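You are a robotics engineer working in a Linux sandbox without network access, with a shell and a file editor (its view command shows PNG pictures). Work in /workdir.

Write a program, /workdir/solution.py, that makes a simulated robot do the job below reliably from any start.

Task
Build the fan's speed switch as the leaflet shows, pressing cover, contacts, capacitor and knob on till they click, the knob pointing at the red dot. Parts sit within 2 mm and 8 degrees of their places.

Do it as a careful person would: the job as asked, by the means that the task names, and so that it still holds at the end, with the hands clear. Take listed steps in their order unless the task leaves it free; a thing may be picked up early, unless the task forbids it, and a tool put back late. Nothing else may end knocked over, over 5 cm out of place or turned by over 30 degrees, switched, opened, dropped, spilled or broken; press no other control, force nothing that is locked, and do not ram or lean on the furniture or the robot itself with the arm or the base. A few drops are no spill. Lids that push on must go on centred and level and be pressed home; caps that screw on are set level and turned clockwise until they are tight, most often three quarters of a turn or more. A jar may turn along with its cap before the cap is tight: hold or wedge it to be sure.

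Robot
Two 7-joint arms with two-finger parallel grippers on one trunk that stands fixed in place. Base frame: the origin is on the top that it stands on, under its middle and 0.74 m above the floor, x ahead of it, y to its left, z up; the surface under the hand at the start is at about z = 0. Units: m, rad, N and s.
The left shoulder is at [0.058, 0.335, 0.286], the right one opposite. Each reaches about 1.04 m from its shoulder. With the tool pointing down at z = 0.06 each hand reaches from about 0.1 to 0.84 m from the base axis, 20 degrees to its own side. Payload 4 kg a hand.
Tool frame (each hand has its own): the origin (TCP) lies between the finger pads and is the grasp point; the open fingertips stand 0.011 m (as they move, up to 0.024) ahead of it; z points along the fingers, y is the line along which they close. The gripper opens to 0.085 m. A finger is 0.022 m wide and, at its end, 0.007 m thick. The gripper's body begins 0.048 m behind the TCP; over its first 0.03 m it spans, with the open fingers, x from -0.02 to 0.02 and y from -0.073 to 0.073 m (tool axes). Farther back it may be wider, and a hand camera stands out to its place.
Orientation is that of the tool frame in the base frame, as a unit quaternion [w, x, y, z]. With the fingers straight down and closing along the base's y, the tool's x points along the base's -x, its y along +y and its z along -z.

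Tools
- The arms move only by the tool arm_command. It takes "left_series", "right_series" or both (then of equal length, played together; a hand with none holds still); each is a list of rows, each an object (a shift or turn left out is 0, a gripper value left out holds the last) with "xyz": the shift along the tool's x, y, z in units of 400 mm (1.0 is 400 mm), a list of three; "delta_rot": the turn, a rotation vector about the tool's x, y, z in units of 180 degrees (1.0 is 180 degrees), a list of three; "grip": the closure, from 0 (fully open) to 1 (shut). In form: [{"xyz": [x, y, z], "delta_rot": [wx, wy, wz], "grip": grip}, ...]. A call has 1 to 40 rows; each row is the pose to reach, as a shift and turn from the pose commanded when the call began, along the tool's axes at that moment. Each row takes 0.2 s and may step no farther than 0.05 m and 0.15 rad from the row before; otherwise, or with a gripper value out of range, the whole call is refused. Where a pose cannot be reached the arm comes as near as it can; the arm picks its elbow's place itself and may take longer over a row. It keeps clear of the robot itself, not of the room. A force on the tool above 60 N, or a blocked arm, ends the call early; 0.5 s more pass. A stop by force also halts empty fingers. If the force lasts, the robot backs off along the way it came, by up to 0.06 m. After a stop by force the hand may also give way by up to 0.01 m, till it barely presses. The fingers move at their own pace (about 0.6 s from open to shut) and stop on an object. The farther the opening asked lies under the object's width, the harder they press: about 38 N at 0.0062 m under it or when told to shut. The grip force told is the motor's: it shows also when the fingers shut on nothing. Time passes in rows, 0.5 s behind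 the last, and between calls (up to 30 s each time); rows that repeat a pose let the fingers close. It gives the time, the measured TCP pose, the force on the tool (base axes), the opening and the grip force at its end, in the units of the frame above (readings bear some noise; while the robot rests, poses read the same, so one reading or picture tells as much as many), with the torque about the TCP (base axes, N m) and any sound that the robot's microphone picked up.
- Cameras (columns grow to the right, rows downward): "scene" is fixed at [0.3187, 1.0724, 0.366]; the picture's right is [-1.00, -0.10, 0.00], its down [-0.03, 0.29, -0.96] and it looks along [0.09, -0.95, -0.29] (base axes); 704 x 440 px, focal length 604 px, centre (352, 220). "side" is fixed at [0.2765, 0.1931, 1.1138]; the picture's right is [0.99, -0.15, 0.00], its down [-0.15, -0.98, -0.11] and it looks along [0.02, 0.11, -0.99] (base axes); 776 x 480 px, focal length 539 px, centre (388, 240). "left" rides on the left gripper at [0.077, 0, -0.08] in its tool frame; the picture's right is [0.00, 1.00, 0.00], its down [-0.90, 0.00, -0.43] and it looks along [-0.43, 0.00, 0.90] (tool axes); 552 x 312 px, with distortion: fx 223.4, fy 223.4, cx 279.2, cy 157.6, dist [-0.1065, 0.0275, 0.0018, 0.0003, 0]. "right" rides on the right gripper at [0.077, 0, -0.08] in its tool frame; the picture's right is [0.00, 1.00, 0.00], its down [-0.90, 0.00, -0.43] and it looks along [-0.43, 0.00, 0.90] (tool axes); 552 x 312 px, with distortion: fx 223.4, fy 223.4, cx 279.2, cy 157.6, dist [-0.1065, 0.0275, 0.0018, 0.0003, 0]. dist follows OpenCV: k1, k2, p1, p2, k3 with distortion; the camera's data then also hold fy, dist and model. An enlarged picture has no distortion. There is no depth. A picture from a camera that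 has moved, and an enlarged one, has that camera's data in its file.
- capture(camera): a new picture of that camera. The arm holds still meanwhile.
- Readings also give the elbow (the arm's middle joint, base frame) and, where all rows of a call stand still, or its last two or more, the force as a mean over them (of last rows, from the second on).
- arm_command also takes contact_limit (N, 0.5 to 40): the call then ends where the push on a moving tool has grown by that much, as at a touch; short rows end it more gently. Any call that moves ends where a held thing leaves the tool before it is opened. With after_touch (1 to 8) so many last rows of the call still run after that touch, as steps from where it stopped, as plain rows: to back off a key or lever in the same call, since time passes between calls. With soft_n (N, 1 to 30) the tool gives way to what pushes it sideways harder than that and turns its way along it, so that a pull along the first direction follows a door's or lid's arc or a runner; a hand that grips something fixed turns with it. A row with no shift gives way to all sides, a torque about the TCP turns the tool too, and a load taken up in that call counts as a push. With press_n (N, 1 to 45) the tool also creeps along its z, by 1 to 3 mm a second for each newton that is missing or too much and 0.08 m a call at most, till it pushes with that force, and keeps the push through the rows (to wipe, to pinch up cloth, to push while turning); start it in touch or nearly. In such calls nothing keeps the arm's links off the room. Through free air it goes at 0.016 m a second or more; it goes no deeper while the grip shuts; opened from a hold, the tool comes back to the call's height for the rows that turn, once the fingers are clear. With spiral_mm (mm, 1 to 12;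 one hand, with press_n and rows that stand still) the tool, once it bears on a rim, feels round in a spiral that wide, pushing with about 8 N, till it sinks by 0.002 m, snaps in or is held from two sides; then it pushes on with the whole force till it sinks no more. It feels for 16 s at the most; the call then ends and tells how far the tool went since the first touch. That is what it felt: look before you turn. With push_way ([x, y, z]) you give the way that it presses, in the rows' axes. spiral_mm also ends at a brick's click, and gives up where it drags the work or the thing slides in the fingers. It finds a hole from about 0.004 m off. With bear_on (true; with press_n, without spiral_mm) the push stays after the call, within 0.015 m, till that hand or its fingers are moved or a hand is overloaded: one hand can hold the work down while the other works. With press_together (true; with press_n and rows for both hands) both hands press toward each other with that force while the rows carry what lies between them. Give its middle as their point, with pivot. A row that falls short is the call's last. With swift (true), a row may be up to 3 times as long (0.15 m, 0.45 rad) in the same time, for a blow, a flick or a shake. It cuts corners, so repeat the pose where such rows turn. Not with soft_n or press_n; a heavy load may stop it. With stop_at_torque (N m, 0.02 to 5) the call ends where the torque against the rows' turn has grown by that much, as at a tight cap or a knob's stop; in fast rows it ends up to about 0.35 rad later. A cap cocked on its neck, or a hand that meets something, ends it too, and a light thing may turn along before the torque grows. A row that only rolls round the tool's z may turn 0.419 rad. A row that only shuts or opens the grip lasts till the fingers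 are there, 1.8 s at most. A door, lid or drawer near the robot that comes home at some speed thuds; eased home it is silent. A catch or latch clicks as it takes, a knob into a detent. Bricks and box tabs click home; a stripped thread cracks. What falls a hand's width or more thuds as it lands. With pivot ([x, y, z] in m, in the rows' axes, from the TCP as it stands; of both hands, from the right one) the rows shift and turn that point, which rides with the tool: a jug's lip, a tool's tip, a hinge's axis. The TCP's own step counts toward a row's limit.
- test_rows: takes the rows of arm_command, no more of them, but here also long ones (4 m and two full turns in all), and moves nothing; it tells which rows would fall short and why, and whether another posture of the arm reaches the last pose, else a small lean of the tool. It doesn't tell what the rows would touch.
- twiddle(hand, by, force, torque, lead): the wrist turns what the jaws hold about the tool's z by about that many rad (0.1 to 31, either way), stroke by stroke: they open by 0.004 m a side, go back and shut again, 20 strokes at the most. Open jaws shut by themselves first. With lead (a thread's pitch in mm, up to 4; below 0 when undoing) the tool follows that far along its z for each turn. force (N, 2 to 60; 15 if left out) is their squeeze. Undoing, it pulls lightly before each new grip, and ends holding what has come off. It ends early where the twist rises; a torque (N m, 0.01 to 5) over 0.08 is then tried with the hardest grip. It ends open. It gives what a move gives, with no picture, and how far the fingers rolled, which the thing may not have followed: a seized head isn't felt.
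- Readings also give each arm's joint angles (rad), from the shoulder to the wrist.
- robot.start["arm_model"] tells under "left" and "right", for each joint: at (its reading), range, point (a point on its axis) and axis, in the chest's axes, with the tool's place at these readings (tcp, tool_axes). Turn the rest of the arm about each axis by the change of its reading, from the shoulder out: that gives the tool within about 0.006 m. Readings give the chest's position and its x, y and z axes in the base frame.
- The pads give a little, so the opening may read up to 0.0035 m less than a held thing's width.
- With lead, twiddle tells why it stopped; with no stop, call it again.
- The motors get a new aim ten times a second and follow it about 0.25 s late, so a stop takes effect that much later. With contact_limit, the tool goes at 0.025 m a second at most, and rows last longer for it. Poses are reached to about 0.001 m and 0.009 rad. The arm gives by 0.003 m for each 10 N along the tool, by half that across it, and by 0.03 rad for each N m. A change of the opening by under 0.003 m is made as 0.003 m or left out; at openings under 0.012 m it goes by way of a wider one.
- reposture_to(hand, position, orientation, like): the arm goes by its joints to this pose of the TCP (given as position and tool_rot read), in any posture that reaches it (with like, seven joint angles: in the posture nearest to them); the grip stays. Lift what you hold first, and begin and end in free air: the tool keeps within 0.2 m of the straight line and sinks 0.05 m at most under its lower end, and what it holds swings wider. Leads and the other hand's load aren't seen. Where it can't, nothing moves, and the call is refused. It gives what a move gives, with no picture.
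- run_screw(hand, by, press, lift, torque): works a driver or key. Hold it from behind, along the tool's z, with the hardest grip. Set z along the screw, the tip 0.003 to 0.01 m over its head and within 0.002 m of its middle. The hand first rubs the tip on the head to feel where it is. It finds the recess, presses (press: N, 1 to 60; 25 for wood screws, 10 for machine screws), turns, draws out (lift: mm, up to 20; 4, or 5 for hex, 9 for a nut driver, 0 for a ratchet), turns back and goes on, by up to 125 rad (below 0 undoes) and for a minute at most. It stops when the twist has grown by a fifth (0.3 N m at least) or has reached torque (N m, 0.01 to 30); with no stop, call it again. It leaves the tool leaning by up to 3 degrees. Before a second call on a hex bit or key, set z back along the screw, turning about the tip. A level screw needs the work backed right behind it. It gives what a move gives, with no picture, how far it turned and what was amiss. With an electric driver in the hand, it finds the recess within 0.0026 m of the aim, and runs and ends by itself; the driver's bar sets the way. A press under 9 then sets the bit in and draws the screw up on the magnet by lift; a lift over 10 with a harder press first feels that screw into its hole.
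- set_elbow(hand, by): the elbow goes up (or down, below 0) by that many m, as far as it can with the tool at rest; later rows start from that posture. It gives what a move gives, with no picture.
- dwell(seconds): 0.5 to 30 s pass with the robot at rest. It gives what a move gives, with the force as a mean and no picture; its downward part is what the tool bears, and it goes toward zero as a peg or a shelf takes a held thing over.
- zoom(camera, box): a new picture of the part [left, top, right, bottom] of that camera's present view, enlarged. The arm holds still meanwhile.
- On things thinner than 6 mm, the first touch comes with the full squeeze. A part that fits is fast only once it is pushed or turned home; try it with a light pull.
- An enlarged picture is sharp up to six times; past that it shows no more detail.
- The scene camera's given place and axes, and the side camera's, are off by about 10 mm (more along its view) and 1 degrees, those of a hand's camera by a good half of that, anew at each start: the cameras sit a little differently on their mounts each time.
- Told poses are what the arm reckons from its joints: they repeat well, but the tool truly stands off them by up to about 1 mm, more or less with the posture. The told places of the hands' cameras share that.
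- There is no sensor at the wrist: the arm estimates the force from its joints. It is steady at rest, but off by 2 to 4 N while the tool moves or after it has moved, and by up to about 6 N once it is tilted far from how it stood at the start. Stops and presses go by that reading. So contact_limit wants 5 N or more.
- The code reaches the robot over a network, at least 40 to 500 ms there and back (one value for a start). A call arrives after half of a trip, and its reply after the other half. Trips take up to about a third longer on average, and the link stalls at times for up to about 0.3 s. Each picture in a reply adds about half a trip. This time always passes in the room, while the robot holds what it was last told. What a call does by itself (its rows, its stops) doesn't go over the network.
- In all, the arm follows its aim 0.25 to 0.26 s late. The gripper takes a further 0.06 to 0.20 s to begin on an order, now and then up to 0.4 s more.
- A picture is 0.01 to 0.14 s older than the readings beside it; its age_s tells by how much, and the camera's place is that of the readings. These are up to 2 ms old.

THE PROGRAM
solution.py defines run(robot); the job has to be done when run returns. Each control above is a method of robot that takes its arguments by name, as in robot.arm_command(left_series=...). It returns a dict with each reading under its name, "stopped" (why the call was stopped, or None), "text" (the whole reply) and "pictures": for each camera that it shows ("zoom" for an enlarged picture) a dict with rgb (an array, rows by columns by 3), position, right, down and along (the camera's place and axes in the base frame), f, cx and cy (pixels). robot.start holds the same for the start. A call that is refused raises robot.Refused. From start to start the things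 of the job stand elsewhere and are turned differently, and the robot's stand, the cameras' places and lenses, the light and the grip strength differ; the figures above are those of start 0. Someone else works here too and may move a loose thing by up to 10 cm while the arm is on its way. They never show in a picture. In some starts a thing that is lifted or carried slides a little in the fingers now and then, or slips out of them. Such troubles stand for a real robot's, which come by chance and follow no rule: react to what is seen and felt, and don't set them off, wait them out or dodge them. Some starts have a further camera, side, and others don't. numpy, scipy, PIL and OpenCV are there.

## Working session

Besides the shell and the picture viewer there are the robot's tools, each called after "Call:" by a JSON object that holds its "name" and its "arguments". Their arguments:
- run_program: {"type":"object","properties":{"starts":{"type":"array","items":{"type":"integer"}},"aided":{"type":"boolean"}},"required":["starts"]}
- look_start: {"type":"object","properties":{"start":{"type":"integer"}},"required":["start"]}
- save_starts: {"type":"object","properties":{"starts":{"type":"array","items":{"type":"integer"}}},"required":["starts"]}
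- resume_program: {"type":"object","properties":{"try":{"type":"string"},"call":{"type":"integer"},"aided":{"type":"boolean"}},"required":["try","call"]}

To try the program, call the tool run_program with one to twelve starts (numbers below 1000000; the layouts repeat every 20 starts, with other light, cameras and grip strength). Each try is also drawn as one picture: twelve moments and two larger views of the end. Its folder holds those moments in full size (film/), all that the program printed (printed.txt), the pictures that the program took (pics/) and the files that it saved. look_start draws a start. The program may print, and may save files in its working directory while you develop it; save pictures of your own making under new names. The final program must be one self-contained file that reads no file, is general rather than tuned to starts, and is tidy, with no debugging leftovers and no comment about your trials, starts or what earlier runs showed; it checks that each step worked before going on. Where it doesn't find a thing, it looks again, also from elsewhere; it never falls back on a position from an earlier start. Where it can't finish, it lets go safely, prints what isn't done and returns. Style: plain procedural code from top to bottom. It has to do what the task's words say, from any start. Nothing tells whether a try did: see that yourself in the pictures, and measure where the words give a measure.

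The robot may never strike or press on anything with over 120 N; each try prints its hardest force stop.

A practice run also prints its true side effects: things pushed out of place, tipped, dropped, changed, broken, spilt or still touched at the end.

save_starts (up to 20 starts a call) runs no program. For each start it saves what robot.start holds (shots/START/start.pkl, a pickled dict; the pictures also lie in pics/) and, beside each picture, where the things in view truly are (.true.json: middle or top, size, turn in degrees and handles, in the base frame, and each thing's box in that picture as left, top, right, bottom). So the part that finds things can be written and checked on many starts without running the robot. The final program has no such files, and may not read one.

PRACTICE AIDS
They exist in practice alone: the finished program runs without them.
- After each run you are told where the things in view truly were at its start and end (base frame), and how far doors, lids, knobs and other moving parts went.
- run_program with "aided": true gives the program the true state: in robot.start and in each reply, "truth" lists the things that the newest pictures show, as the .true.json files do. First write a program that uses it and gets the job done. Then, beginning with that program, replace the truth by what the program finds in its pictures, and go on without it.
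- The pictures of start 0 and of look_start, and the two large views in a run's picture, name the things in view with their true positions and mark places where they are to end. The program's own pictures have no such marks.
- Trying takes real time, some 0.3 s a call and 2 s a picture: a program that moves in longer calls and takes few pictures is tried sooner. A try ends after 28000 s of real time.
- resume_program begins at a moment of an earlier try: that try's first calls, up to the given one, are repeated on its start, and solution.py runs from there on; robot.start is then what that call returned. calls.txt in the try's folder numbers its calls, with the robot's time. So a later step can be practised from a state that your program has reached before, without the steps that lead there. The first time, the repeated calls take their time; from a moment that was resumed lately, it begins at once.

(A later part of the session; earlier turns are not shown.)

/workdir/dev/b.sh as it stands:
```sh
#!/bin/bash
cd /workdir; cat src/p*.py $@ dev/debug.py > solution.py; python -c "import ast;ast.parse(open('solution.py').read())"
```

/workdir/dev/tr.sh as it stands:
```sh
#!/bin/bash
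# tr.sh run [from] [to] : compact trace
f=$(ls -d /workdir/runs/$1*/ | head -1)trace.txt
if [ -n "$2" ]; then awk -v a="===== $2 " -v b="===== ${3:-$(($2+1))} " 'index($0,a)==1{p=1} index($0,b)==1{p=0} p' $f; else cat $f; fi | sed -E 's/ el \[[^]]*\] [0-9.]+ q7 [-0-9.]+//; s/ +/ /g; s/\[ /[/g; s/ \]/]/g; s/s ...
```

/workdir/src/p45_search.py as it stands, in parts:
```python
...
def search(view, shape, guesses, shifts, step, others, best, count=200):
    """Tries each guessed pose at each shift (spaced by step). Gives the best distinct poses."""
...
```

```bash
cd /workdir && dev/tr.sh 025_start439 13 14 | tail -9 | cut -c1-330; dev/tr.sh 024_start419 13 14 | tail -8 | cut -c1-330;  grep -n "TROUBLE" -B14 -A3 runs/025_start424/trace.txt | sed -E 's/ el \[[^]]*\] [0-9.]+ q7 [-0-9.]+//; s/ +/ /g' | cut -c1-400; grep -h "heard" runs/02[45]*/trace.txt | sed -E "s/.*send . (\w+) [0-9]+ +(\{[^}]*\})?.*F (\[[^]]*\]).*/\1 \2/" | sort | uniq -c
```

```text
 sits True
 choose press_home left cost 0.3 gap 0 lean [0. 0.] rolls [-1.01] 0.4s
 send l press_home 4 gap 0.0000 to [246.2 170.7 100.] err [0.6 0.5 0.2] F [0.4, 1.3, -0.9] op 0.0 t 501.9
 locate#129 sight_foot FITTINGS q 0.64 d [-0.1 -0.5 -0.1 -0.1 -0. -0.4] 0.1s
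 send l press_home 12 cl7 to [245.8 170.9 69.5] err [-0.5 -0.3 13.1] F [1.3, 1.5, 2.2] op 0.0 ["TOUCH row 9] t 504.5
 send l press_home 5 {'press_n': 16} to [245.8 170.9 82.6] err [-0.2 -0.4 -0.7] F [-0.9, 0.8, 16.7] op 0.0 t 506.0
 send l press_home 5 {'press_n': 26} to [244.8 171.6 75.4] err [0.6 -1. 4.4] F [-2.7, 0.5, 26.7] op 0.0 t 507.6
 send l press_home 5 {'press_n': 36} to [244.2 172.3 69.4] err [1.6 -1.7 7.3] F [1.4, 0.1, 1.3] op 0.0 ['heard: snap', 'stops so far: 1, the hardest at 60 N', 'stopped in row 2 (left hand): the force on the tool passed its limit at 60 N (the readings are from after the stop); the commanded pose is now the measured one'] t 508.5
 send l lift_clear 4 to [245.8 170.6 100.] err [-0.5 0. 0.3] F [0.5, -0.6, -1.9] op 0.0 ['stops so far: 1, the hardest at 60 N'] t 509.9
 choose press_home left cost 0.3 gap 0 lean [0. 0.] rolls [-1.03] 0.4s
 send l press_home 4 gap 0.0000 to [245.9 171.6 100.] err [0.5 0.3 0.1] F [-1.0, -1.0, 0.3] op 0.0 t 549.5
 locate#135 sight_foot FITTINGS q 0.76 d [0. 0.2 -0.2 -0. -0. 0.3] 0.2s
 send l press_home 12 cl7 to [246. 171.6 69.2] err [-0.2 -0.5 13.6] F [-1.1, -0.2, 1.6] op 0.0 ["TOUCH row 9] t 552.2
 send l press_home 5 {'press_n': 16} to [246. 171.6 82.8] err [-0.1 -0.9 -0.5] F [-0.8, -1.5, 15.2] op 0.0 t 553.9
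 send l press_home 5 {'press_n': 26} to [245.1 171.6 76.4] err [0.6 -0.8 4.2] F [-0.9, 0.7, 24.6] op 0.0 t 555.5
 send l press_home 5 {'press_n': 36} to [244.4 172.2 71.] err [1.1 -1.1 6.1] F [1.0, 0.4, 1.5] op 0.0 ['heard: snap', 'stops so far: 1, the hardest at 60 N', 'stopped in row 4 (left hand): the force on the tool passed its limit at 60 N (the readings are from after the stop); the commanded pose is now the measured one'] t 556.8
 send l lift_clear 4 to [245.5 171.1 100.] err [0.4 -0.4 -0.1] F [-1.4, -0.2, -0.3] op 0.0 ['stops so far: 1, the hardest at 60 N'] t 558.2
132- locate#40 sight_part spring q 0.63 d [ 0.3 -0.3 -0.1 -0. -0. -23.9] 0.1s
133- send r pick_up 2 gap 0.0000 to [157.8 181.3 32.6] err [ 0.3 -0.5 0.3] F [0.5, 2.7, 0.9] op 0.0121 t 166.3
134- send r hover 8 to [161.6 111.5 103.5] err [-0. -0.6 0.3] F [-0.5, 2.2, -1.5] op 0.0121 t 168.5
135- send r hover 8 to [ 174.6 -125.7 103.5] err [-0.1 -0.7 0.4] F [0.2, 1.8, 0.3] op 0.0121 t 170.7
136- locate#41 sight_foot FITTINGS q 0.76 d [-0.2 0. 0.4 0.1 0. 0.6] 0.1s
137- send r hover 7 {'contact_limit': 10} to [ 174.6 -125.6 83.9] err [0.3 0.3 0.1] F [0.4, 1.2, -0.1] op 0.0121 t 172.9
138- locate#42 hold_in spring q 0.57 d [-0.6 -0.3 -0.1 12.4 0. -0.8] 0.0s
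139- locate#43 hold_in spring q 0.65 d [ -2.6 -0.3 -0.5 -2.2 234.8 0.8] 0.1s
140- hold [ 0.6 -0.3 -0. ] [-12.2 0. 2.2]
141- locate#44 sight_foot FITTINGS q 0.76 d [ 0.3 -0.1 0.1 0.1 0. -1. ] 0.1s
142- send r set_in 16 {'contact_limit': 10} to [ 175.2 -126.4 52.5] err [-0. 0.8 24.5] F [0.3, 1.1, 0.3] op 0.0121 ["stopped in row 8 (right hand): the force on the tool changed by as much as was asked; the commanded pose now lies on the row's line, as far along as the tool got"] t 175.5
143- out [-0.8 0.1 24. 2.5 -1.4 1. ] False False
144- send r set_in 5 {'press_n': 12, 'spiral_mm': 2.5} to [ 175.2 -126.4 77. ] err [ -4.2 0.8 -24.3] F [-1.9, 1.9, 0.2] op 0.0121 ['the right tool went since the first touch: [-0.0038, 0.0006, -0.0001]', 'stopped in row 5 (right hand): it sank and bears again, or is held from two sides; the commanded pose is now the measured one'] t 184.1
145- out [ -1.2 -3.9 -0.3 7.6 -0.3 -14.4] False False
146:!!! TROUBLE set_in the spring does not go in
147- send r lift_clear 7 to [ 171. -125.6 103.6] err [0.3 0.9 0.8] F [-1.0, 0.7, -1.4] op 0.0121 t 186.1
148- send r put_back 10 to [157.6 180.2 103.6] err [-0.4 -0.1 -0.4] F [1.4, -0.1, -0.4] op 0.0121 t 188.7
149- send r put_back 18 {'contact_limit': 8} to [157.6 180.2 32.8] err [0.9 0.1 0.4] F [0.3, 0.6, 1.4] op 0.0121 t 192.8
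     15 press_home {'press_n': 16}
     32 press_home {'press_n': 26}
     11 press_home {'press_n': 36}
      3 set_in {'press_n': 12, 'spiral_mm': 2.5}
```

```bash
cd /workdir && dev/b.sh
```

```text
(no output)
```

Call:
{"name": "run_program", "arguments": {"starts": [441,458,454,459,440,442,443,445,446,448]}}

```text
start 441: the program ran to its end; ended at 435 s after 332 calls; force stops 0; side effects: none; picture: runs/028_start441/film.png
truly, at the start (base frame, m): weighted fan foot middle [0.232, -0.088, 0.025], turned -101.0 degrees; key spring middle [0.155, 0.219, 0.011], turned -88.0 degrees; red switch key middle [0.219, 0.133, 0.017], turned -88.0 degrees; key spring middle [0.156, 0.175, 0.011], turned -88.0 degrees; white switch key middle [0.217, 0.221, 0.017], turned -88.0 degrees; key spring middle [0.157, 0.131, 0.011], turned -88.0 degrees; yellow switch key middle [0.221, 0.089, 0.017], turned -88.0 degrees; key spring middle [0.159, 0.087, 0.011], turned -88.0 degrees; blue switch key middle [0.218, 0.177, 0.017], turned -88.0 degrees; latch bar middle [0.291, 0.158, 0.012], turned -88.0 degrees; contact block middle [0.168, -0.269, 0.016], turned -90.0 degrees; contact block middle [0.168, -0.325, 0.016], turned -90.0 degrees; contact block middle [0.168, -0.381, 0.016], turned -90.0 degrees; switch cover middle [0.3, -0.325, 0.014], turned -90.0 degrees; capacitor middle [0.224, -0.281, 0.019], turned -90.0 degrees; timer knob middle [0.224, -0.369, 0.013], turned -90.0 degrees
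truly, at the end (base frame, m): weighted fan foot middle [0.232, -0.088, 0.025], turned -101.0 degrees; red switch key middle [0.196, -0.042, 0.05], turned -101.0 degrees; white switch key middle [0.192, -0.068, 0.05], turned -101.0 degrees; yellow switch key middle [0.187, -0.093, 0.05], turned -101.0 degrees; blue switch key middle [0.182, -0.119, 0.05], turned -101.0 degrees; latch bar middle [0.213, -0.085, 0.032], turned -101.0 degrees; contact block middle [0.168, -0.269, 0.016], turned -90.0 degrees; contact block middle [0.168, -0.325, 0.016], turned -90.0 degrees; contact block middle [0.168, -0.381, 0.016], turned -90.0 degrees; switch cover middle [0.197, -0.082, 0.034], turned -101.0 degrees; capacitor middle [0.224, -0.281, 0.019], turned -90.0 degrees; timer knob middle [0.224, -0.369, 0.013], turned -90.0 degrees; key tray middle [0.229, 0.156, 0.006], turned -88.0 degrees; contact tray middle [0.24, -0.325, 0.006], turned -90.0 degrees; switch leaflet middle [0.529, -0.075, 0.133], turned -85.0 degrees
Trying again: the spring is not where it was.
Trying again: no arm can reach to take the contact to its place.
Trying again: no arm can reach to take the contact to its place.
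Trying again: no arm can reach to take the contact to its place.
Trying again: no arm can reach to take the contact to its place.
Trying again: no arm can reach to take the contact to its place.
Trying again: no arm can reach to take the contact to its place.
Trying again: no arm can reach to take the contact to its place.
Stopped: the contact could not be found or fitted. Not done: contact, contact, contact, capacitor, knob.

start 458: the program ran to its end; ended at 569 s after 353 calls; force stops 0; side effects: none; picture: runs/028_start458/film.png
truly, at the start (base frame, m): weighted fan foot middle [0.368, -0.184, 0.025], turned -56.0 degrees; key spring middle [0.127, 0.005, 0.011], turned -44.0 degrees; red switch key middle [0.234, -0.011, 0.017], turned -44.0 degrees; key spring middle [0.159, -0.026, 0.011], turned -44.0 degrees; white switch key middle [0.17, 0.05, 0.017], turned -44.0 degrees; key spring middle [0.191, -0.056, 0.011], turned -44.0 degrees; yellow switch key middle [0.266, -0.041, 0.017], turned -44.0 degrees; key spring middle [0.223, -0.086, 0.011], turned -44.0 degrees; blue switch key middle [0.202, 0.019, 0.017], turned -44.0 degrees; latch bar middle [0.267, 0.056, 0.012], turned -44.0 degrees; contact block middle [0.447, -0.357, 0.016], turned -46.0 degrees; contact block middle [0.486, -0.397, 0.016], turned -46.0 degrees; contact block middle [0.525, -0.437, 0.016], turned -46.0 degrees; switch cover middle [0.581, -0.305, 0.014], turned -46.0 degrees; capacitor middle [0.496, -0.326, 0.019], turned -46.0 degrees; timer knob middle [0.557, -0.39, 0.013], turned -46.0 degrees
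truly, at the end (base frame, m): weighted fan foot middle [0.368, -0.184, 0.025], turned -56.0 degrees; red switch key middle [0.31, -0.177, 0.05], turned -56.0 degrees; white switch key middle [0.324, -0.198, 0.05], turned -56.0 degrees; yellow switch key middle [0.339, -0.22, 0.05], turned -56.0 degrees; blue switch key middle [0.354, -0.241, 0.05], turned -56.0 degrees; latch bar middle [0.352, -0.195, 0.032], turned -56.0 degrees; contact block middle [0.4, -0.21, 0.036], turned -56.0 degrees; contact block middle [0.37, -0.167, 0.036], turned -57.0 degrees; contact block middle [0.385, -0.188, 0.036], turned -57.0 degrees; switch cover middle [0.338, -0.204, 0.034], turned -56.0 degrees; capacitor middle [0.377, -0.11, 0.039], turned -56.0 degrees; timer knob middle [0.443, -0.203, 0.034], turned -56.0 degrees; contact tray middle [0.538, -0.347, 0.006], turned -46.0 degrees; switch leaflet middle [0.58, 0.014, 0.133], turned -44.0 degrees; key tray middle [0.225, 0.011, 0.006], turned -44.0 degrees
The speed switch is built.

start 454: the program ran to its end; ended at 620 s after 376 calls; force stops 0; side effects: none; picture: runs/028_start454/film.png
truly, at the start (base frame, m): weighted fan foot middle [0.187, 0.129, 0.025], turned -89.0 degrees; red switch key middle [0.251, 0.34, 0.017], turned -92.0 degrees; key spring middle [0.19, 0.386, 0.011], turned -92.0 degrees; white switch key middle [0.253, 0.428, 0.017], turned -92.0 degrees; key spring middle [0.189, 0.342, 0.011], turned -92.0 degrees; yellow switch key middle [0.25, 0.296, 0.017], turned -92.0 degrees; key spring middle [0.188, 0.298, 0.011], turned -92.0 degrees; blue switch key middle [0.252, 0.384, 0.017], turned -92.0 degrees; latch bar middle [0.324, 0.36, 0.012], turned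 -92.0 degrees; contact block middle [0.161, -0.069, 0.016], turned -94.0 degrees; contact block middle [0.157, -0.125, 0.016], turned -94.0 degrees; contact block middle [0.153, -0.181, 0.016], turned -94.0 degrees; switch cover middle [0.289, -0.134, 0.014], turned -94.0 degrees; capacitor middle [0.216, -0.085, 0.019], turned -94.0 degrees; timer knob middle [0.21, -0.173, 0.013], turned -94.0 degrees; switch leaflet middle [0.499, 0.124, 0.133], turned -92.0 degrees
truly, at the end (base frame, m): weighted fan foot middle [0.187, 0.129, 0.025], turned -89.0 degrees; key spring middle [0.144, 0.09, 0.031], turned -92.0 degrees; red switch key middle [0.142, 0.167, 0.05], turned -89.0 degrees; key spring middle [0.144, 0.115, 0.031], turned -89.0 degrees; white switch key middle [0.143, 0.141, 0.05], turned -89.0 degrees; key spring middle [0.143, 0.166, 0.031], turned -64.0 degrees; yellow switch key middle [0.143, 0.115, 0.05], turned -89.0 degrees; key spring middle [0.143, 0.141, 0.031], turned -60.0 degrees; blue switch key middle [0.144, 0.089, 0.05], turned -89.0 degrees; latch bar middle [0.168, 0.128, 0.032], turned -89.0 degrees; contact block middle [0.2, 0.09, 0.036], turned -90.0 degrees; contact block middle [0.199, 0.142, 0.036], turned -89.0 degrees; contact block middle [0.2, 0.117, 0.036], turned -89.0 degrees; switch cover middle [0.151, 0.128, 0.034], turned -89.0 degrees; capacitor middle [0.236, 0.186, 0.038], turned -89.0 degrees; timer knob middle [0.241, 0.072, 0.034], turned -90.0 degrees
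The speed switch is built.

start 459: the program ran to its end; ended at 748 s after 407 calls; force stops 0; side effects: none; picture: runs/028_start459/film.png
truly, at the start (base frame, m): weighted fan foot middle [0.188, 0.124, 0.025], turned -99.0 degrees; key spring middle [0.185, 0.429, 0.011], turned -90.0 degrees; red switch key middle [0.247, 0.341, 0.017], turned -90.0 degrees; key spring middle [0.185, 0.385, 0.011], turned -90.0 degrees; white switch key middle [0.247, 0.429, 0.017], turned -90.0 degrees; key spring middle [0.185, 0.341, 0.011], turned -90.0 degrees; yellow switch key middle [0.247, 0.297, 0.017], turned -90.0 degrees; key spring middle [0.185, 0.297, 0.011], turned -90.0 degrees; blue switch key middle [0.247, 0.385, 0.017], turned -90.0 degrees; latch bar middle [0.319, 0.363, 0.012], turned -90.0 degrees; contact block middle [0.167, -0.068, 0.016], turned -88.0 degrees; contact block middle [0.169, -0.124, 0.016], turned -88.0 degrees; contact block middle [0.171, -0.18, 0.016], turned -88.0 degrees; switch cover middle [0.301, -0.119, 0.014], turned -88.0 degrees; capacitor middle [0.223, -0.078, 0.019], turned -88.0 degrees; timer knob middle [0.226, -0.166, 0.013], turned -88.0 degrees
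truly, at the end (base frame, m): weighted fan foot middle [0.188, 0.124, 0.025], turned -99.0 degrees; key spring middle [0.146, 0.144, 0.031], turned -98.0 degrees; red switch key middle [0.15, 0.169, 0.05], turned -99.0 degrees; key spring middle [0.15, 0.17, 0.031], turned -100.0 degrees; white switch key middle [0.146, 0.143, 0.05], turned -99.0 degrees; key spring middle [0.142, 0.117, 0.031], turned -101.0 degrees; yellow switch key middle [0.142, 0.117, 0.05], turned -99.0 degrees; key spring middle [0.138, 0.092, 0.031], turned -64.0 degrees; blue switch key middle [0.138, 0.092, 0.05], turned -99.0 degrees; latch bar middle [0.168, 0.126, 0.032], turned -99.0 degrees; contact block middle [0.193, 0.083, 0.036], turned -98.0 degrees; contact block middle [0.202, 0.135, 0.036], turned -99.0 degrees; contact block middle [0.197, 0.109, 0.036], turned -99.0 degrees; switch cover middle [0.152, 0.129, 0.034], turned -99.0 degrees; capacitor middle [0.246, 0.171, 0.039], turned -99.0 degrees; timer knob middle [0.23, 0.058, 0.034], turned -98.0 degrees
Trying again: the contact is not to be made out in the fingers.
The speed switch is built.

start 440: the program ran to its end; ended at 602 s after 340 calls; force stops 0; side effects: none; picture: runs/028_start440/film.png
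truly, at the start (base frame, m): weighted fan foot middle [0.346, 0.22, 0.025], turned -131.0 degrees; key spring middle [0.536, 0.464, 0.011], turned -118.0 degrees; red switch key middle [0.549, 0.357, 0.017], turned -118.0 degrees; key spring middle [0.515, 0.426, 0.011], turned -118.0 degrees; white switch key middle [0.59, 0.435, 0.017], turned -118.0 degrees; key spring middle [0.494, 0.387, 0.011], turned -118.0 degrees; yellow switch key middle [0.528, 0.319, 0.017], turned -118.0 degrees; key spring middle [0.473, 0.348, 0.011], turned -118.0 degrees; blue switch key middle [0.57, 0.396, 0.017], turned -118.0 degrees; latch bar middle [0.622, 0.343, 0.012], turned -118.0 degrees; contact block middle [0.211, 0.115, 0.016], turned -135.0 degrees; contact block middle [0.172, 0.076, 0.016], turned -135.0 degrees; contact block middle [0.132, 0.036, 0.016], turned -135.0 degrees; switch cover middle [0.265, -0.018, 0.014], turned -135.0 degrees; capacitor middle [0.243, 0.067, 0.019], turned -135.0 degrees; timer knob middle [0.18, 0.005, 0.013], turned -135.0 degrees
truly, at the end (base frame, m): weighted fan foot middle [0.346, 0.22, 0.025], turned -131.0 degrees; key spring middle [0.287, 0.22, 0.031], turned -100.0 degrees; red switch key middle [0.338, 0.279, 0.05], turned -131.0 degrees; key spring middle [0.304, 0.24, 0.031], turned -69.0 degrees; white switch key middle [0.321, 0.259, 0.05], turned -131.0 degrees; key spring middle [0.321, 0.259, 0.031], turned -68.0 degrees; yellow switch key middle [0.304, 0.239, 0.05], turned -131.0 degrees; key spring middle [0.338, 0.279, 0.031], turned -67.0 degrees; blue switch key middle [0.287, 0.219, 0.05], turned -131.0 degrees; latch bar middle [0.331, 0.233, 0.032], turned -131.0 degrees; contact block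 middle [0.347, 0.203, 0.036], turned -132.0 degrees; contact block middle [0.33, 0.183, 0.036], turned -131.0 degrees; contact block middle [0.364, 0.222, 0.036], turned -132.0 degrees; switch cover middle [0.319, 0.244, 0.034], turned -131.0 degrees; capacitor middle [0.42, 0.23, 0.039], turned -131.0 degrees; timer knob middle [0.348, 0.142, 0.034], turned -131.0 degrees
The speed switch is built.

start 442: the program ran to its end; ended at 502 s after 346 calls; force stops 0; side effects: none; picture: runs/028_start442/film.png
truly, at the start (base frame, m): weighted fan foot middle [0.382, 0.209, 0.025], turned -143.0 degrees; key spring middle [0.573, 0.455, 0.011], turned -136.0 degrees; red switch key middle [0.554, 0.349, 0.017], turned -136.0 degrees; key spring middle [0.542, 0.425, 0.011], turned -136.0 degrees; white switch key middle [0.617, 0.411, 0.017], turned -136.0 degrees; key spring middle [0.51, 0.394, 0.011], turned -136.0 degrees; yellow switch key middle [0.522, 0.319, 0.017], turned -136.0 degrees; key spring middle [0.479, 0.363, 0.011], turned -136.0 degrees; blue switch key middle [0.585, 0.38, 0.017], turned -136.0 degrees; latch bar middle [0.62, 0.313, 0.012], turned -136.0 degrees; contact block middle [0.217, 0.114, 0.016], turned -137.0 degrees; contact block middle [0.177, 0.076, 0.016], turned -137.0 degrees; contact block middle [0.136, 0.037, 0.016], turned -137.0 degrees; switch cover middle [0.267, -0.02, 0.014], turned -137.0 degrees; capacitor middle [0.247, 0.065, 0.019], turned -137.0 degrees; timer knob middle [0.183, 0.005, 0.013], turned -137.0 degrees
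truly, at the end (base frame, m): weighted fan foot middle [0.382, 0.209, 0.025], turned -143.0 degrees; key spring middle [0.346, 0.237, 0.031], turned -104.0 degrees; red switch key middle [0.387, 0.267, 0.05], turned -143.0 degrees; key spring middle [0.325, 0.22, 0.031], turned -103.0 degrees; white switch key middle [0.366, 0.252, 0.05], turned -144.0 degrees; key spring middle [0.367, 0.251, 0.031], turned -97.0 degrees; yellow switch key middle [0.346, 0.236, 0.05], turned -143.0 degrees; key spring middle [0.387, 0.267, 0.031], turned -100.0 degrees; blue switch key middle [0.325, 0.22, 0.05], turned -143.0 degrees; latch bar middle [0.371, 0.225, 0.032], turned -143.0 degrees; contact block middle [0.358, 0.176, 0.036], turned -143.0 degrees; contact block middle [0.379, 0.191, 0.036], turned -144.0 degrees; contact block middle [0.4, 0.207, 0.036], turned -143.0 degrees; switch cover middle [0.361, 0.237, 0.034], turned -143.0 degrees; capacitor middle [0.457, 0.203, 0.038], turned -143.0 degrees; timer knob middle [0.367, 0.132, 0.034], turned -143.0 degrees
The speed switch is built.

start 443: the program ran to its end; ended at 488 s after 341 calls; force stops 0; side effects: none; picture: runs/028_start443/film.png
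truly, at the start (base frame, m): weighted fan foot middle [0.357, 0.211, 0.025], turned -137.0 degrees; key spring middle [0.586, 0.448, 0.011], turned -138.0 degrees; red switch key middle [0.562, 0.343, 0.017], turned -138.0 degrees; key spring middle [0.553, 0.418, 0.011], turned -138.0 degrees; white switch key middle [0.627, 0.402, 0.017], turned -138.0 degrees; key spring middle [0.52, 0.389, 0.011], turned -138.0 degrees; yellow switch key middle [0.529, 0.313, 0.017], turned -138.0 degrees; key spring middle [0.488, 0.359, 0.011], turned -138.0 degrees; blue switch key middle [0.595, 0.372, 0.017], turned -138.0 degrees; latch bar middle [0.627, 0.304, 0.012], turned -138.0 degrees; contact block middle [0.225, 0.1, 0.016], turned -136.0 degrees; contact block middle [0.185, 0.061, 0.016], turned -136.0 degrees; contact block middle [0.145, 0.022, 0.016], turned -136.0 degrees; switch cover middle [0.278, -0.033, 0.014], turned -136.0 degrees; capacitor middle [0.256, 0.052, 0.019], turned -136.0 degrees; timer knob middle [0.193, -0.01, 0.013], turned -136.0 degrees
truly, at the end (base frame, m): weighted fan foot middle [0.357, 0.211, 0.025], turned -137.0 degrees; key spring middle [0.298, 0.216, 0.031], turned -96.0 degrees; red switch key middle [0.355, 0.27, 0.05], turned -137.0 degrees; key spring middle [0.318, 0.234, 0.031], turned -96.0 degrees; white switch key middle [0.336, 0.251, 0.05], turned -137.0 degrees; key spring middle [0.336, 0.252, 0.031], turned -92.0 degrees; yellow switch key middle [0.317, 0.234, 0.05], turned -137.0 degrees; key spring middle [0.355, 0.27, 0.031], turned -98.0 degrees; blue switch key middle [0.298, 0.216, 0.05], turned -137.0 degrees; latch bar middle [0.343, 0.225, 0.032], turned -137.0 degrees; contact block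 middle [0.337, 0.175, 0.036], turned -136.0 degrees; contact block middle [0.375, 0.211, 0.036], turned -137.0 degrees; contact block middle [0.356, 0.193, 0.036], turned -137.0 degrees; switch cover middle [0.332, 0.237, 0.034], turned -136.0 degrees; capacitor middle [0.432, 0.213, 0.039], turned -137.0 degrees; timer knob middle [0.351, 0.133, 0.034], turned -137.0 degrees
The speed switch is built.

start 445: the program ran to its end; ended at 516 s after 386 calls; force stops 0; side effects: none; picture: runs/028_start445/film.png
truly, at the start (base frame, m): weighted fan foot middle [0.393, 0.215, 0.025], turned -133.0 degrees; key spring middle [0.558, 0.462, 0.011], turned -135.0 degrees; red switch key middle [0.54, 0.356, 0.017], turned -135.0 degrees; key spring middle [0.527, 0.431, 0.011], turned -135.0 degrees; white switch key middle [0.602, 0.418, 0.017], turned -135.0 degrees; key spring middle [0.496, 0.4, 0.011], turned -135.0 degrees; yellow switch key middle [0.508, 0.325, 0.017], turned -135.0 degrees; key spring middle [0.465, 0.368, 0.011], turned -135.0 degrees; blue switch key middle [0.571, 0.387, 0.017], turned -135.0 degrees; latch bar middle [0.606, 0.32, 0.012], turned -135.0 degrees; contact block middle [0.229, 0.109, 0.016], turned -135.0 degrees; contact block middle [0.19, 0.07, 0.016], turned -135.0 degrees; contact block middle [0.151, 0.03, 0.016], turned -135.0 degrees; switch cover middle [0.284, -0.023, 0.014], turned -135.0 degrees; capacitor middle [0.261, 0.062, 0.019], turned -135.0 degrees; timer knob middle [0.199, -0.001, 0.013], turned -135.0 degrees
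truly, at the end (base frame, m): weighted fan foot middle [0.393, 0.215, 0.025], turned -133.0 degrees; key spring middle [0.352, 0.235, 0.031], turned -90.0 degrees; red switch key middle [0.388, 0.273, 0.05], turned -133.0 degrees; key spring middle [0.387, 0.273, 0.031], turned -87.0 degrees; white switch key middle [0.369, 0.254, 0.05], turned -133.0 degrees; key spring middle [0.333, 0.216, 0.031], turned -86.0 degrees; yellow switch key middle [0.352, 0.235, 0.05], turned -133.0 degrees; key spring middle [0.37, 0.254, 0.031], turned -92.0 degrees; blue switch key middle [0.334, 0.216, 0.05], turned -133.0 degrees; latch bar middle [0.378, 0.228, 0.032], turned -133.0 degrees; contact block middle [0.41, 0.216, 0.036], turned -134.0 degrees; contact block middle [0.393, 0.197, 0.036], turned -133.0 degrees; contact block middle [0.375, 0.178, 0.036], turned -133.0 degrees; switch cover middle [0.367, 0.239, 0.034], turned -133.0 degrees; capacitor middle [0.468, 0.221, 0.039], turned -133.0 degrees; timer knob middle [0.391, 0.137, 0.034], turned -133.0 degrees
Trying again: the foot is not where it was.
Trying again: the foot is not where it was.
Trying again: the foot is not where it was.
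The speed switch is built.

start 446: the program ran to its end; ended at 52 s after 40 calls; force stops 0; side effects: none; picture: runs/028_start446/film.png
truly, at the start (base frame, m): weighted fan foot middle [0.401, 0.2, 0.025], turned -140.0 degrees; key spring middle [0.551, 0.469, 0.011], turned -132.0 degrees; red switch key middle [0.538, 0.363, 0.017], turned -132.0 degrees; key spring middle [0.521, 0.437, 0.011], turned -132.0 degrees; white switch key middle [0.597, 0.428, 0.017], turned -132.0 degrees; key spring middle [0.492, 0.404, 0.011], turned -132.0 degrees; yellow switch key middle [0.508, 0.33, 0.017], turned -132.0 degrees; key spring middle [0.462, 0.372, 0.011], turned -132.0 degrees; blue switch key middle [0.567, 0.395, 0.017], turned -132.0 degrees; latch bar middle [0.606, 0.33, 0.012], turned -132.0 degrees; contact block middle [0.205, 0.147, 0.016], turned -133.0 degrees; contact block middle [0.167, 0.106, 0.016], turned -133.0 degrees; contact block middle [0.128, 0.065, 0.016], turned -133.0 degrees; switch cover middle [0.263, 0.016, 0.014], turned -133.0 degrees; capacitor middle [0.238, 0.1, 0.019], turned -133.0 degrees; timer knob middle [0.178, 0.035, 0.013], turned -133.0 degrees
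truly, at the end (base frame, m): weighted fan foot middle [0.401, 0.2, 0.025], turned -140.0 degrees; key spring middle [0.551, 0.469, 0.011], turned -132.0 degrees; red switch key middle [0.538, 0.363, 0.017], turned -132.0 degrees; key spring middle [0.521, 0.437, 0.011], turned -132.0 degrees; white switch key middle [0.597, 0.428, 0.017], turned -132.0 degrees; key spring middle [0.492, 0.404, 0.011], turned -132.0 degrees; yellow switch key middle [0.508, 0.33, 0.017], turned -132.0 degrees; key spring middle [0.462, 0.372, 0.011], turned -132.0 degrees; blue switch key middle [0.567, 0.395, 0.017], turned -132.0 degrees; latch bar middle [0.606, 0.33, 0.012], turned -132.0 degrees; contact block middle [0.205, 0.147, 0.016], turned -133.0 degrees; contact block middle [0.167, 0.106, 0.016], turned -133.0 degrees; contact block middle [0.128, 0.065, 0.016], turned -133.0 degrees; switch cover middle [0.263, 0.016, 0.014], turned -133.0 degrees; capacitor middle [0.238, 0.1, 0.019], turned -133.0 degrees; timer knob middle [0.178, 0.035, 0.013], turned -133.0 degrees
Stopped: the left arm finds no place to look from. Not done: latch bar, spring, spring, spring, spring, red key, white key, yellow key, blue key, cover, contact, contact, contact, capacitor, knob.

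start 448: the program ran to its end; ended at 481 s after 332 calls; force stops 0; side effects: none; picture: runs/028_start448/film.png
truly, at the start (base frame, m): weighted fan foot middle [0.379, 0.209, 0.025], turned -148.0 degrees; key spring middle [0.548, 0.474, 0.011], turned -136.0 degrees; red switch key middle [0.528, 0.368, 0.017], turned -136.0 degrees; key spring middle [0.516, 0.444, 0.011], turned -136.0 degrees; white switch key middle [0.591, 0.43, 0.017], turned -136.0 degrees; key spring middle [0.485, 0.413, 0.011], turned -136.0 degrees; yellow switch key middle [0.496, 0.338, 0.017], turned -136.0 degrees; key spring middle [0.453, 0.382, 0.011], turned -136.0 degrees; blue switch key middle [0.559, 0.399, 0.017], turned -136.0 degrees; latch bar middle [0.594, 0.332, 0.012], turned -136.0 degrees; contact block middle [0.206, 0.122, 0.016], turned -135.0 degrees; contact block middle [0.167, 0.082, 0.016], turned -135.0 degrees; contact block middle [0.127, 0.043, 0.016], turned -135.0 degrees; switch cover middle [0.26, -0.01, 0.014], turned -135.0 degrees; capacitor middle [0.237, 0.074, 0.019], turned -135.0 degrees; timer knob middle [0.176, 0.012, 0.013], turned -135.0 degrees
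truly, at the end (base frame, m): weighted fan foot middle [0.379, 0.208, 0.025], turned -148.0 degrees; key spring middle [0.323, 0.225, 0.031], turned -137.0 degrees; red switch key middle [0.389, 0.266, 0.05], turned -148.0 degrees; key spring middle [0.345, 0.239, 0.031], turned -105.0 degrees; white switch key middle [0.367, 0.252, 0.05], turned -148.0 degrees; key spring middle [0.367, 0.253, 0.031], turned -120.0 degrees; yellow switch key middle [0.345, 0.238, 0.05], turned -148.0 degrees; key spring middle [0.389, 0.266, 0.031], turned -115.0 degrees; blue switch key middle [0.323, 0.224, 0.05], turned -148.0 degrees; latch bar middle [0.369, 0.225, 0.032], turned -148.0 degrees; contact block middle [0.375, 0.191, 0.036], turned -148.0 degrees; contact block middle [0.353, 0.177, 0.036], turned -148.0 degrees; contact block middle [0.397, 0.205, 0.036], turned -148.0 degrees; switch cover middle [0.36, 0.239, 0.034], turned -148.0 degrees; capacitor middle [0.454, 0.196, 0.038], turned -147.0 degrees; timer knob middle [0.358, 0.133, 0.034], turned -147.0 degrees
The speed switch is built.
```

```bash
cd /workdir && echo 441; dev/tr.sh 028_start441 10 11 | cut -c1-260 | head -14; grep -n "trays\|park" runs/028_start441/trace.txt | cut -c1-200; echo 446; cut -c1-250 runs/028_start446/trace.txt | tail -32
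```

```text
441
===== 10 contact t 424.4 call 289
 send l lift_clear 3 to [197.4 -79.2 100.] err [0.1 0.4 0.3] F [0.4, 1.5, -1.1] op 0.0473 t 425.7
 unreachable left choose [([168, -381, 38], 179, [-0.0, 0.0]), ([247, -79, 59], 169, [0.0, 0.0])] row 14, 15, 18, 19, 20 (row 14: the arm would meet the other arm; short by 0.01 m and 0.035 rad; 
 unreachable left choose [([165, -381, 39], 179, [-0.0, -0.11]), ([245, -78, 59], 169, [-0.02, -0.11])] row 13, 14, 15, 16, 17, 18, 19, 20, 21 (row 13: the arm would meet the other arm; short by 0.027 
 unreachable left choose [([163, -381, 39], 179, [-0.0, -0.22]), ([242, -78, 60], 169, [-0.04, -0.22])] row 12, 13, 14, 15, 16, 17, 18, 19, 20, 21, 22 (row 12: the arm would meet the other arm; short b
 unreachable left choose [([160, -381, 39], 179, [-0.0, -0.33]), ([239, -77, 60], 169, [-0.06, -0.32])] row 11, 12, 13, 14, 15, 16, 17, 18, 19, 20, 21, 22, 23 (row 11: the arm would meet the other arm;
 unreachable left choose [([157, -381, 39], 179, [-0.0, -0.44]), ([237, -77, 59], 169, [-0.08, -0.43])] row 10, 11, 12, 13, 14, 15, 16, 17, 18, 19, 20, 21, 22, 23, 24 (row 10: the arm would meet the ot
 unreachable left choose [([155, -381, 38], 179, [-0.01, -0.55]), ([235, -76, 59], 169, [-0.11, -0.54])] row 10, 11, 12, 13, 14, 15, 16, 17, 18, 19, 20, 21, 22, 23, 24, 25, 26 (row 10: the arm would mee
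!!! TROUBLE choose no arm can reach to take the contact to its place
 unreachable left choose [([168, -381, 38], 179, [-0.0, 0.0]), ([247, -79, 59], 169, [0.0, 0.0])] row 14, 15, 18, 19, 20 (row 14: the arm would meet the other arm; short by 0.01 m and 0.035 rad; 
 unreachable left choose [([165, -381, 39], 179, [-0.0, -0.11]), ([245, -78, 59], 169, [-0.02, -0.11])] row 13, 14, 15, 16, 17, 18, 19, 20, 21 (row 13: the arm would meet the other arm; short by 0.027 
 unreachable left choose [([163, -381, 39], 179, [-0.0, -0.22]), ([242, -78, 60], 169, [-0.04, -0.22])] row 12, 13, 14, 15, 16, 17, 18, 19, 20, 21, 22 (row 12: the arm would meet the other arm; short b
 unreachable left choose [([160, -381, 39], 179, [-0.0, -0.33]), ([239, -77, 60], 169, [-0.06, -0.32])] row 11, 12, 13, 14, 15, 16, 17, 18, 19, 20, 21, 22, 23 (row 11: the arm would meet the other arm;
 unreachable left choose [([157, -381, 39], 179, [-0.0, -0.44]), ([237, -77, 59], 169, [-0.08, -0.43])] row 10, 11, 12, 13, 14, 15, 16, 17, 18, 19, 20, 21, 22, 23, 24 (row 10: the arm would meet the ot
47:  trays [[0.23, 0.158], [0.24, -0.327]] bench -99 -> -89
49:    send l park 10   to [303.1 447.4 200. ] err [-0.   0.4 -0.3] F [1.7, 0.1, 0.8] op 0.0853 el [0.083 0.341 0.706] 0.00 q7 2.026  t 88.3
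266:    send r park 6   to [ 299.2 -226.7  123.7] err [0.8 0.1 0.5] F [-1.0, 1.3, -0.9] op 0.0308 el [ 0.125 -0.253  0.694] 0.04 q7 0.646  t 349.2
267:    send r park 6   to [ 408.2 -355.6  149.9] err [ 0.3 -0.1  0.5] F [0.9, -0.1, 1.1] op 0.0308 el [ 0.202 -0.254  0.675] 0.09 q7 0.747  t 351.2
269:    send r park 6   to [ 282.3 -470.   175.2] err [-0.6  0.6 -0.1] F [-0.3, 0.6, -0.2] op 0.0308 el [ 0.108 -0.326  0.704] 0.03 q7 0.504  t 354.4
270:    send r park 6   to [ 157.8 -581.7  200. ] err [0.5 0.1 0.3] F [0.1, 1.0, -0.2] op 0.0308 el [ 0.091 -0.343  0.705] 0.02 q7 0.461  t 356.2
446
   set_elbow 0.09999999999999998 [0.173, 0.274, -0.154, 1.948, 0.052, 0.923, -1.838] [0.1719, 0.3159, 0.691] None 13.3
    send l go_over 5 gap 0.0850  to [494.  154.5 180.9] err [-0.1 -0.2 -0.2] F [-0.3, 1.9, 1.2] op 0.0853 el [0.263 0.294 0.653] 0.04 q7 -1.52  t 15.0
   set_elbow 0.09999999999999998 [0.202, 0.515, -0.271, 1.623, 0.159, 1.023, -1.522] [0.263, 0.294, 0.6529] None 16.0
    send l go_over 5 gap 0.0850  to [590.   80.7 170. ] err [-0.   0.1  0.2] F [-1.2, 1.6, 3.5] op 0.0856 el [0.35  0.256 0.582] 0.06 q7 -1.124  t 17.9
   set_elbow 0.09999999999999998 [0.337, 0.777, -0.201, 1.155, 0.143, 1.223, -1.056] [0.3391, 0.238, 0.5872] None 19.3
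  locate#0 search_foot FOOT q 0.81 d [  -20.5   -21.2     6.3     4.9     5.7 -2441.8] 0.8s
    send l calibrate 7   to [490.4 146.1 153.9] err [-0.1 -0.4 -1.2] F [-0.3, 1.1, 0.3] op 0.0853 el [0.261 0.255 0.648] 0.01 q7 -1.653  t 23.1
    send l calibrate 6   to [409.5 198.8 140. ] err [0.3 0.8 0.4] F [-0.3, -0.4, 1.0] op 0.0853 el [0.201 0.265 0.677] 0.01 q7 -2.115  t 25.1
  locate#1 calibrate FOOT q 0.77 d [-0.2 -8.3  6.9 -5.   1.2 34.9] 0.4s
    send l calibrate 5   to [409.6 199.1 140.1] err [ 0.8 -0.4 -0.2] F [0.8, 0.2, 0.9] op 0.0853 el [0.207 0.277 0.677] 0.00 q7 -1.702  t 27.7
    send l calibrate 5   to [409.6 198.9 140.1] err [ 0.5  0.7 -0.2] F [-0.5, -0.7, -0.9] op 0.0853 el [0.211 0.291 0.676] 0.02 q7 -1.281  t 29.4
    send l calibrate 5   to [409.5 198.8 140. ] err [0.9 0.5 0.3] F [0.6, -0.1, 0.7] op 0.0853 el [0.218 0.304 0.675] 0.03 q7 -0.862  t 31.1
   set_elbow 0.09999999999999998 [0.199, 0.393, -0.206, 1.988, 0.117, 0.773, -0.864] [0.2178, 0.3041, 0.6751] None 32.2
  locate#2 calibrate FOOT q 0.77 d [  1.8   0.9   6.2 -12.9   5.8  31. ] 0.3s
    send l calibrate 5   to [410.  199.1 140.3] err [-0.3 -1.  -0.5] F [0.1, 0.0, -1.0] op 0.0853 el [0.224 0.317 0.673] 0.05 q7 -0.44  t 34.8
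   set_elbow 0.09999999999999998 [0.112, 0.407, -0.328, 1.986, 0.188, 0.777, -0.442] [0.224, 0.3171, 0.6731] None 35.8
    send l calibrate 5   to [409.8 199.  140.1] err [0.4 0.8 0.5] F [-1.3, -0.1, -0.6] op 0.0853 el [0.23  0.335 0.671] 0.06 q7 -0.002  t 37.5
   set_elbow 0.09999999999999998 [0.159, 0.394, -0.253, 1.993, 0.136, 0.768, 0.119] [0.2191, 0.3101, 0.675] None 38.9
    send l calibrate 5   to [409.5 198.8 140. ] err [ 0.1 -0.3 -0.3] F [-0.3, -0.5, -1.5] op 0.0853 el [0.228 0.325 0.672] 0.05 q7 0.538  t 40.6
   set_elbow 0.09999999999999998 [0.068, 0.415, -0.38, 1.984, 0.213, 0.782, 0.536] [0.2279, 0.3241, 0.6721] None 41.6
  locate#3 calibrate FOOT q 0.81 d [11.3  0.3  6.4  4.1  1.4 33.1] 1.0s
    send l calibrate 5   to [409.5 198.5 139.8] err [-0.8 -0.2  0.1] F [0.5, 1.1, 0.3] op 0.0853 el [0.234 0.34  0.669] 0.07 q7 0.937  t 44.3
   set_elbow 0.09999999999999998 [0.147, 0.4, -0.279, 1.991, 0.157, 0.771, 1.075] [0.221, 0.3119, 0.674] None 45.7
    send l calibrate 5   to [409.5 198.7 139.9] err [ 0.9 -0.1  0.1] F [1.6, -0.1, -0.6] op 0.0853 el [0.23  0.329 0.671] 0.06 q7 1.496  t 47.5
   set_elbow 0.09999999999999998 [0.04, 0.421, -0.414, 1.983, 0.227, 0.787, 1.496] [0.2301, 0.329, 0.671] None 48.5
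    send l calibrate 5   to [409.5 198.8 140. ] err [-0.2  0.7 -0.4] F [-0.7, 0.0, 0.8] op 0.0853 el [0.235 0.341 0.668] 0.07 q7 1.895  t 50.2
   set_elbow 0.09999999999999998 [0.141, 0.4, -0.284, 1.99, 0.164, 0.775, 2.032] [0.2208, 0.313, 0.6741] None 51.6
  locate#4 calibrate FOOT q 0.78 d [11.6 -9.2  6.8 -4.9 -9.3 33.9] 0.7s
  mount left 4 rms 0.17 [-5.1  1.3  8.1 -5.1  4.   2.8] foot [402.  198.5   0. ] -140.02
  dot -90.0
!!! TROUBLE go_over the left arm finds no place to look from
real 54 s
```

```bash
cd /workdir && echo 445; grep -n "TROUBLE" -B7 -A3 runs/028_start445/trace.txt | sed -E 's/ el \[[^]]*\] [0-9.]+ q7 [-0-9.]+//; s/ +/ /g' | cut -c1-200;  echo 459; grep -n "TROUBLE" -B9 -A1 runs/028_start459/trace.txt | sed -E 's/ el \[[^]]*\] [0-9.]+ q7 [-0-9.]+//; s/ +/ /g' | cut -c1-200; grep -c leant runs/028*/trace.txt; grep -c "stops so far" runs/028*/trace.txt
```

```text
445
241- locate#67 sits_right cover q 0.89 d [-0.4 0.5 2.1 -8.7 3.6 2.2] 0.2s
242- sits True
243- choose press_home left cost 0.3 gap 0 lean [0. 0.] rolls [1.11] 0.6s
244- send l press_home 4 gap 0.0470 to [366.2 239.6 100. ] err [-0. -0.3 -0.2] F [1.4, -0.6, 1.0] op 0.0467 t 285.3
245- locate#68 sight_foot FITTINGS q 0.49 d [ 0.2 0.1 0. -0. 0. 2.2] 0.1s
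246- send l go_over 6 gap 0.0850 to [393.2 244.3 170. ] err [ 0.3 -0.2 0.2] F [1.8, -0.4, 0.3] op 0.0848 t 288.1
247- locate#69 search_foot FOOT q 0.48 d [ -37.3 4.4 -0.6 -1.6 16.3 -2329.2] 2.2s
248:!!! TROUBLE press_home the foot is not where it was
249- locate#70 sits_right cover q 0.81 d [ -0. 0.1 0.9 -52.6 -7.5 9.2] 0.4s
250- locate#71 sits_right cover q 0.87 d [ -0.3 0.9 1.1 -14.7 -1.3 9.5] 0.6s
251- sits True
252- choose press_home left cost 0.4 gap 0 lean [0. 0.] rolls [1.1] 0.7s
253- send l press_home 4 gap 0.0470 to [365.9 239.9 100. ] err [-0.7 -0.4 -0.1] F [2.1, 1.3, 1.5] op 0.0467 t 291.5
254- locate#72 sight_foot FITTINGS q 0.47 d [-0.3 0.4 -0.2 -0.1 -0.1 6.3] 0.3s
255- send l go_over 6 gap 0.0850 to [392.7 244.4 170. ] err [0.8 0.2 0.4] F [0.2, 0.0, 0.6] op 0.0848 t 294.3
256- locate#73 search_foot FOOT q 0.44 d [ -25.6 6.7 1.3 -6.4 9.9 -2311.5] 0.8s
257- send l go_over 3 gap 0.0850 to [364.6 269.4 170. ] err [ 0.5 -0. 0.1] F [1.2, -0.5, 0.1] op 0.0848 t 296.9
258- locate#74 search_foot FOOT q 0.46 d [ -16.9 -14.9 -0.2 2.8 10.6 -2326. ] 0.9s
259:!!! TROUBLE press_home the foot is not where it was
260- locate#75 sits_right cover q 0.77 d [ -0. 0.1 2.1 -44. -5.1 5.4] 0.2s
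261- locate#76 sits_right cover q 0.86 d [0. 1.1 1.1 5.4 1.8 6.9] 0.2s
262- sits True
263- choose press_home left cost 0.4 gap 0 lean [0. 0.] rolls [1.1] 0.6s
264- send l press_home 4 gap 0.0470 to [366.2 240.5 100. ] err [-0.4 -0.3 0.2] F [0.7, -0.5, 2.7] op 0.0467 t 300.2
265- locate#77 sight_foot FITTINGS q 0.48 d [ 0.5 0.7 -0.3 -0. -0.1 4.4] 0.1s
266- send l go_over 4 gap 0.0850 to [393.1 245.1 170. ] err [0.7 0.2 0.1] F [0.6, 0.6, 1.1] op 0.0848 t 302.1
267- locate#78 search_foot FOOT q 0.45 d [ -25.5 5.9 2.5 12.8 9.9 -2334.2] 0.8s
268:!!! TROUBLE press_home the foot is not where it was
269- locate#79 sits_right cover q 0.51 d [ 0. 0.1 2.4 -39.7 3.7 16.2] 0.2s
270- locate#80 sits_right cover q 0.89 d [ 2.1 0.6 1.1 -11.1 2.4 14.4] 0.2s
271- sits False
459
316- send l pick_up 13 gap 0.0240 to [ 170.5 -180.3 100. ] err [-0.2 -0.9 -0.1] F [1.2, 2.1, 0.3] op 0.0238 t 523.5
317- locate#78 sight_part contact q 0.80 d [ 0.2 -1.4 0.1 0. 0.1 -18.5] 0.1s
318- send l pick_up 16 {'contact_limit': 10} to [ 169.1 -180.6 38.1] err [-0.3 -0.3 0.2] F [0.8, 1.2, 1.0] op 0.0238 t 528.4
319- locate#79 sight_part contact q 0.71 d [-0. -0.5 0.3 0.1 0. -0.3] 0.1s
320- send l pick_up 2 gap 0.0000 to [ 169.1 -180.6 38.1] err [-0.2 -0.1 0.3] F [0.7, 0.0, 0.9] op 0.0119 t 531.0
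321- send l hover 8 to [ 175.3 -116.3 109.4] err [-0.1 0.5 -0. ] F [0.1, -0.8, -0.5] op 0.0119 t 533.5
322- send l hover 8 to [197. 108.3 109.4] err [-0.5 0.5 -0.1] F [1.0, -0.4, 0.4] op 0.0119 t 536.1
323- locate#80 sight_foot FITTINGS q 0.85 d [-0. 0.7 0. 0.1 -0.1 -0.2] 0.1s
324- send l hover 11 {'contact_limit': 10} to [197.7 108.2 70. ] err [ 0.4 -0.6 -0.5] F [1.0, 1.8, 0.2] op 0.0119 t 540.0
325:!!! TROUBLE sight_held the contact is not to be made out in the fingers
326- hold [0. 0. 0.] [0. 0. 0.]
runs/028_start440/trace.txt:0
runs/028_start441/trace.txt:0
runs/028_start442/trace.txt:0
runs/028_start443/trace.txt:0
runs/028_start445/trace.txt:0
runs/028_start446/trace.txt:0
runs/028_start448/trace.txt:0
runs/028_start454/trace.txt:0
runs/028_start458/trace.txt:0
runs/028_start459/trace.txt:0
runs/028_start440/trace.txt:0
runs/028_start441/trace.txt:0
runs/028_start442/trace.txt:0
runs/028_start443/trace.txt:0
runs/028_start445/trace.txt:0
runs/028_start446/trace.txt:0
runs/028_start448/trace.txt:0
runs/028_start454/trace.txt:0
runs/028_start458/trace.txt:0
runs/028_start459/trace.txt:0
```

```bash
cd /workdir && python - <<'E'
import glob,re
for d in sorted(glob.glob('runs/0[12]*/trace.txt')):
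    L=open(d).read().split('\n'); step=None
    for i,l in enumerate(L):
        if l.startswith('====='): step=l[6:22]
        if 'TROUBLE' in l and 'is not where it was' in l and 'foot' not in l:
            kind=re.search(r'the (.*) is not',l)[1]
            to=[re.search(r'to \[([^]]*)\]',x)[1] for x in L[max(0,i-6):i] if 'send' in x][-1]
            nxt=next((x for x in L[i:] if x.startswith('  parts')),'')
            print(d[5:-10],step,'|',re.sub(' +',' ',to),'|',re.findall(r"\('%s', \[([^]]*)\], (-?\d+)"%kind,nxt))
E
```

```text
017_start20 5 red key t 291. | 548.8 358.3 38.2 | [('617.5, 335.6, 4.1', '69')]
021_start40 13 capacitor t 4 | 242.7 66.8 100.  | [('274.6, -13.5, 4.1', '66')]
021_start43 2 spring t 86.4  | 520. 388.5 32.7 | [('471.0, 362.6, 4.2', '0')]
021_start54 0 latch bar t 26 | 323.6 356.6 35.1 | [('279.2, 315.1, 4.2', '84')]
023_start64 5 red key t 199. | 220. 139.2 38.3 | [('309.8, 161.8, 4.1', '104')]
023_start81 4 spring t 226.5 | 463.6 3.9 100.  | []
024_start401 6 white key t 24 | 216.1 221.1 37.8 | [('162.1, 184.0, 3.5', '101')]
024_start414 1 spring t 95.7  | 187.2 297.7 32.  | [('187.9, 341.5, 3.5', '0'), ('220.8, 340.5, 3.5', '0')]
024_start419 3 spring t 153.1 | 184.7 423.5 32.9 | [('169.4, 401.8, 3.5', '0')]
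025_start434 4 spring t 173.8 | 192. 425.1 33.  | [('221.3, 339.8, 3.5', '0')]
026_start421 10 contact t 415 | 258.6 -79.5 100.  | []
028_start441 1 spring t 124.9 | 154.6 219.5 32.  | [('172.2, 189.2, 3.5', '0'), ('155.9, 175.6, 3.5', '0'), ('157.6, 131.8, 3.5', '0'), ('159.4, 88.3, 3.5', '0')]
```

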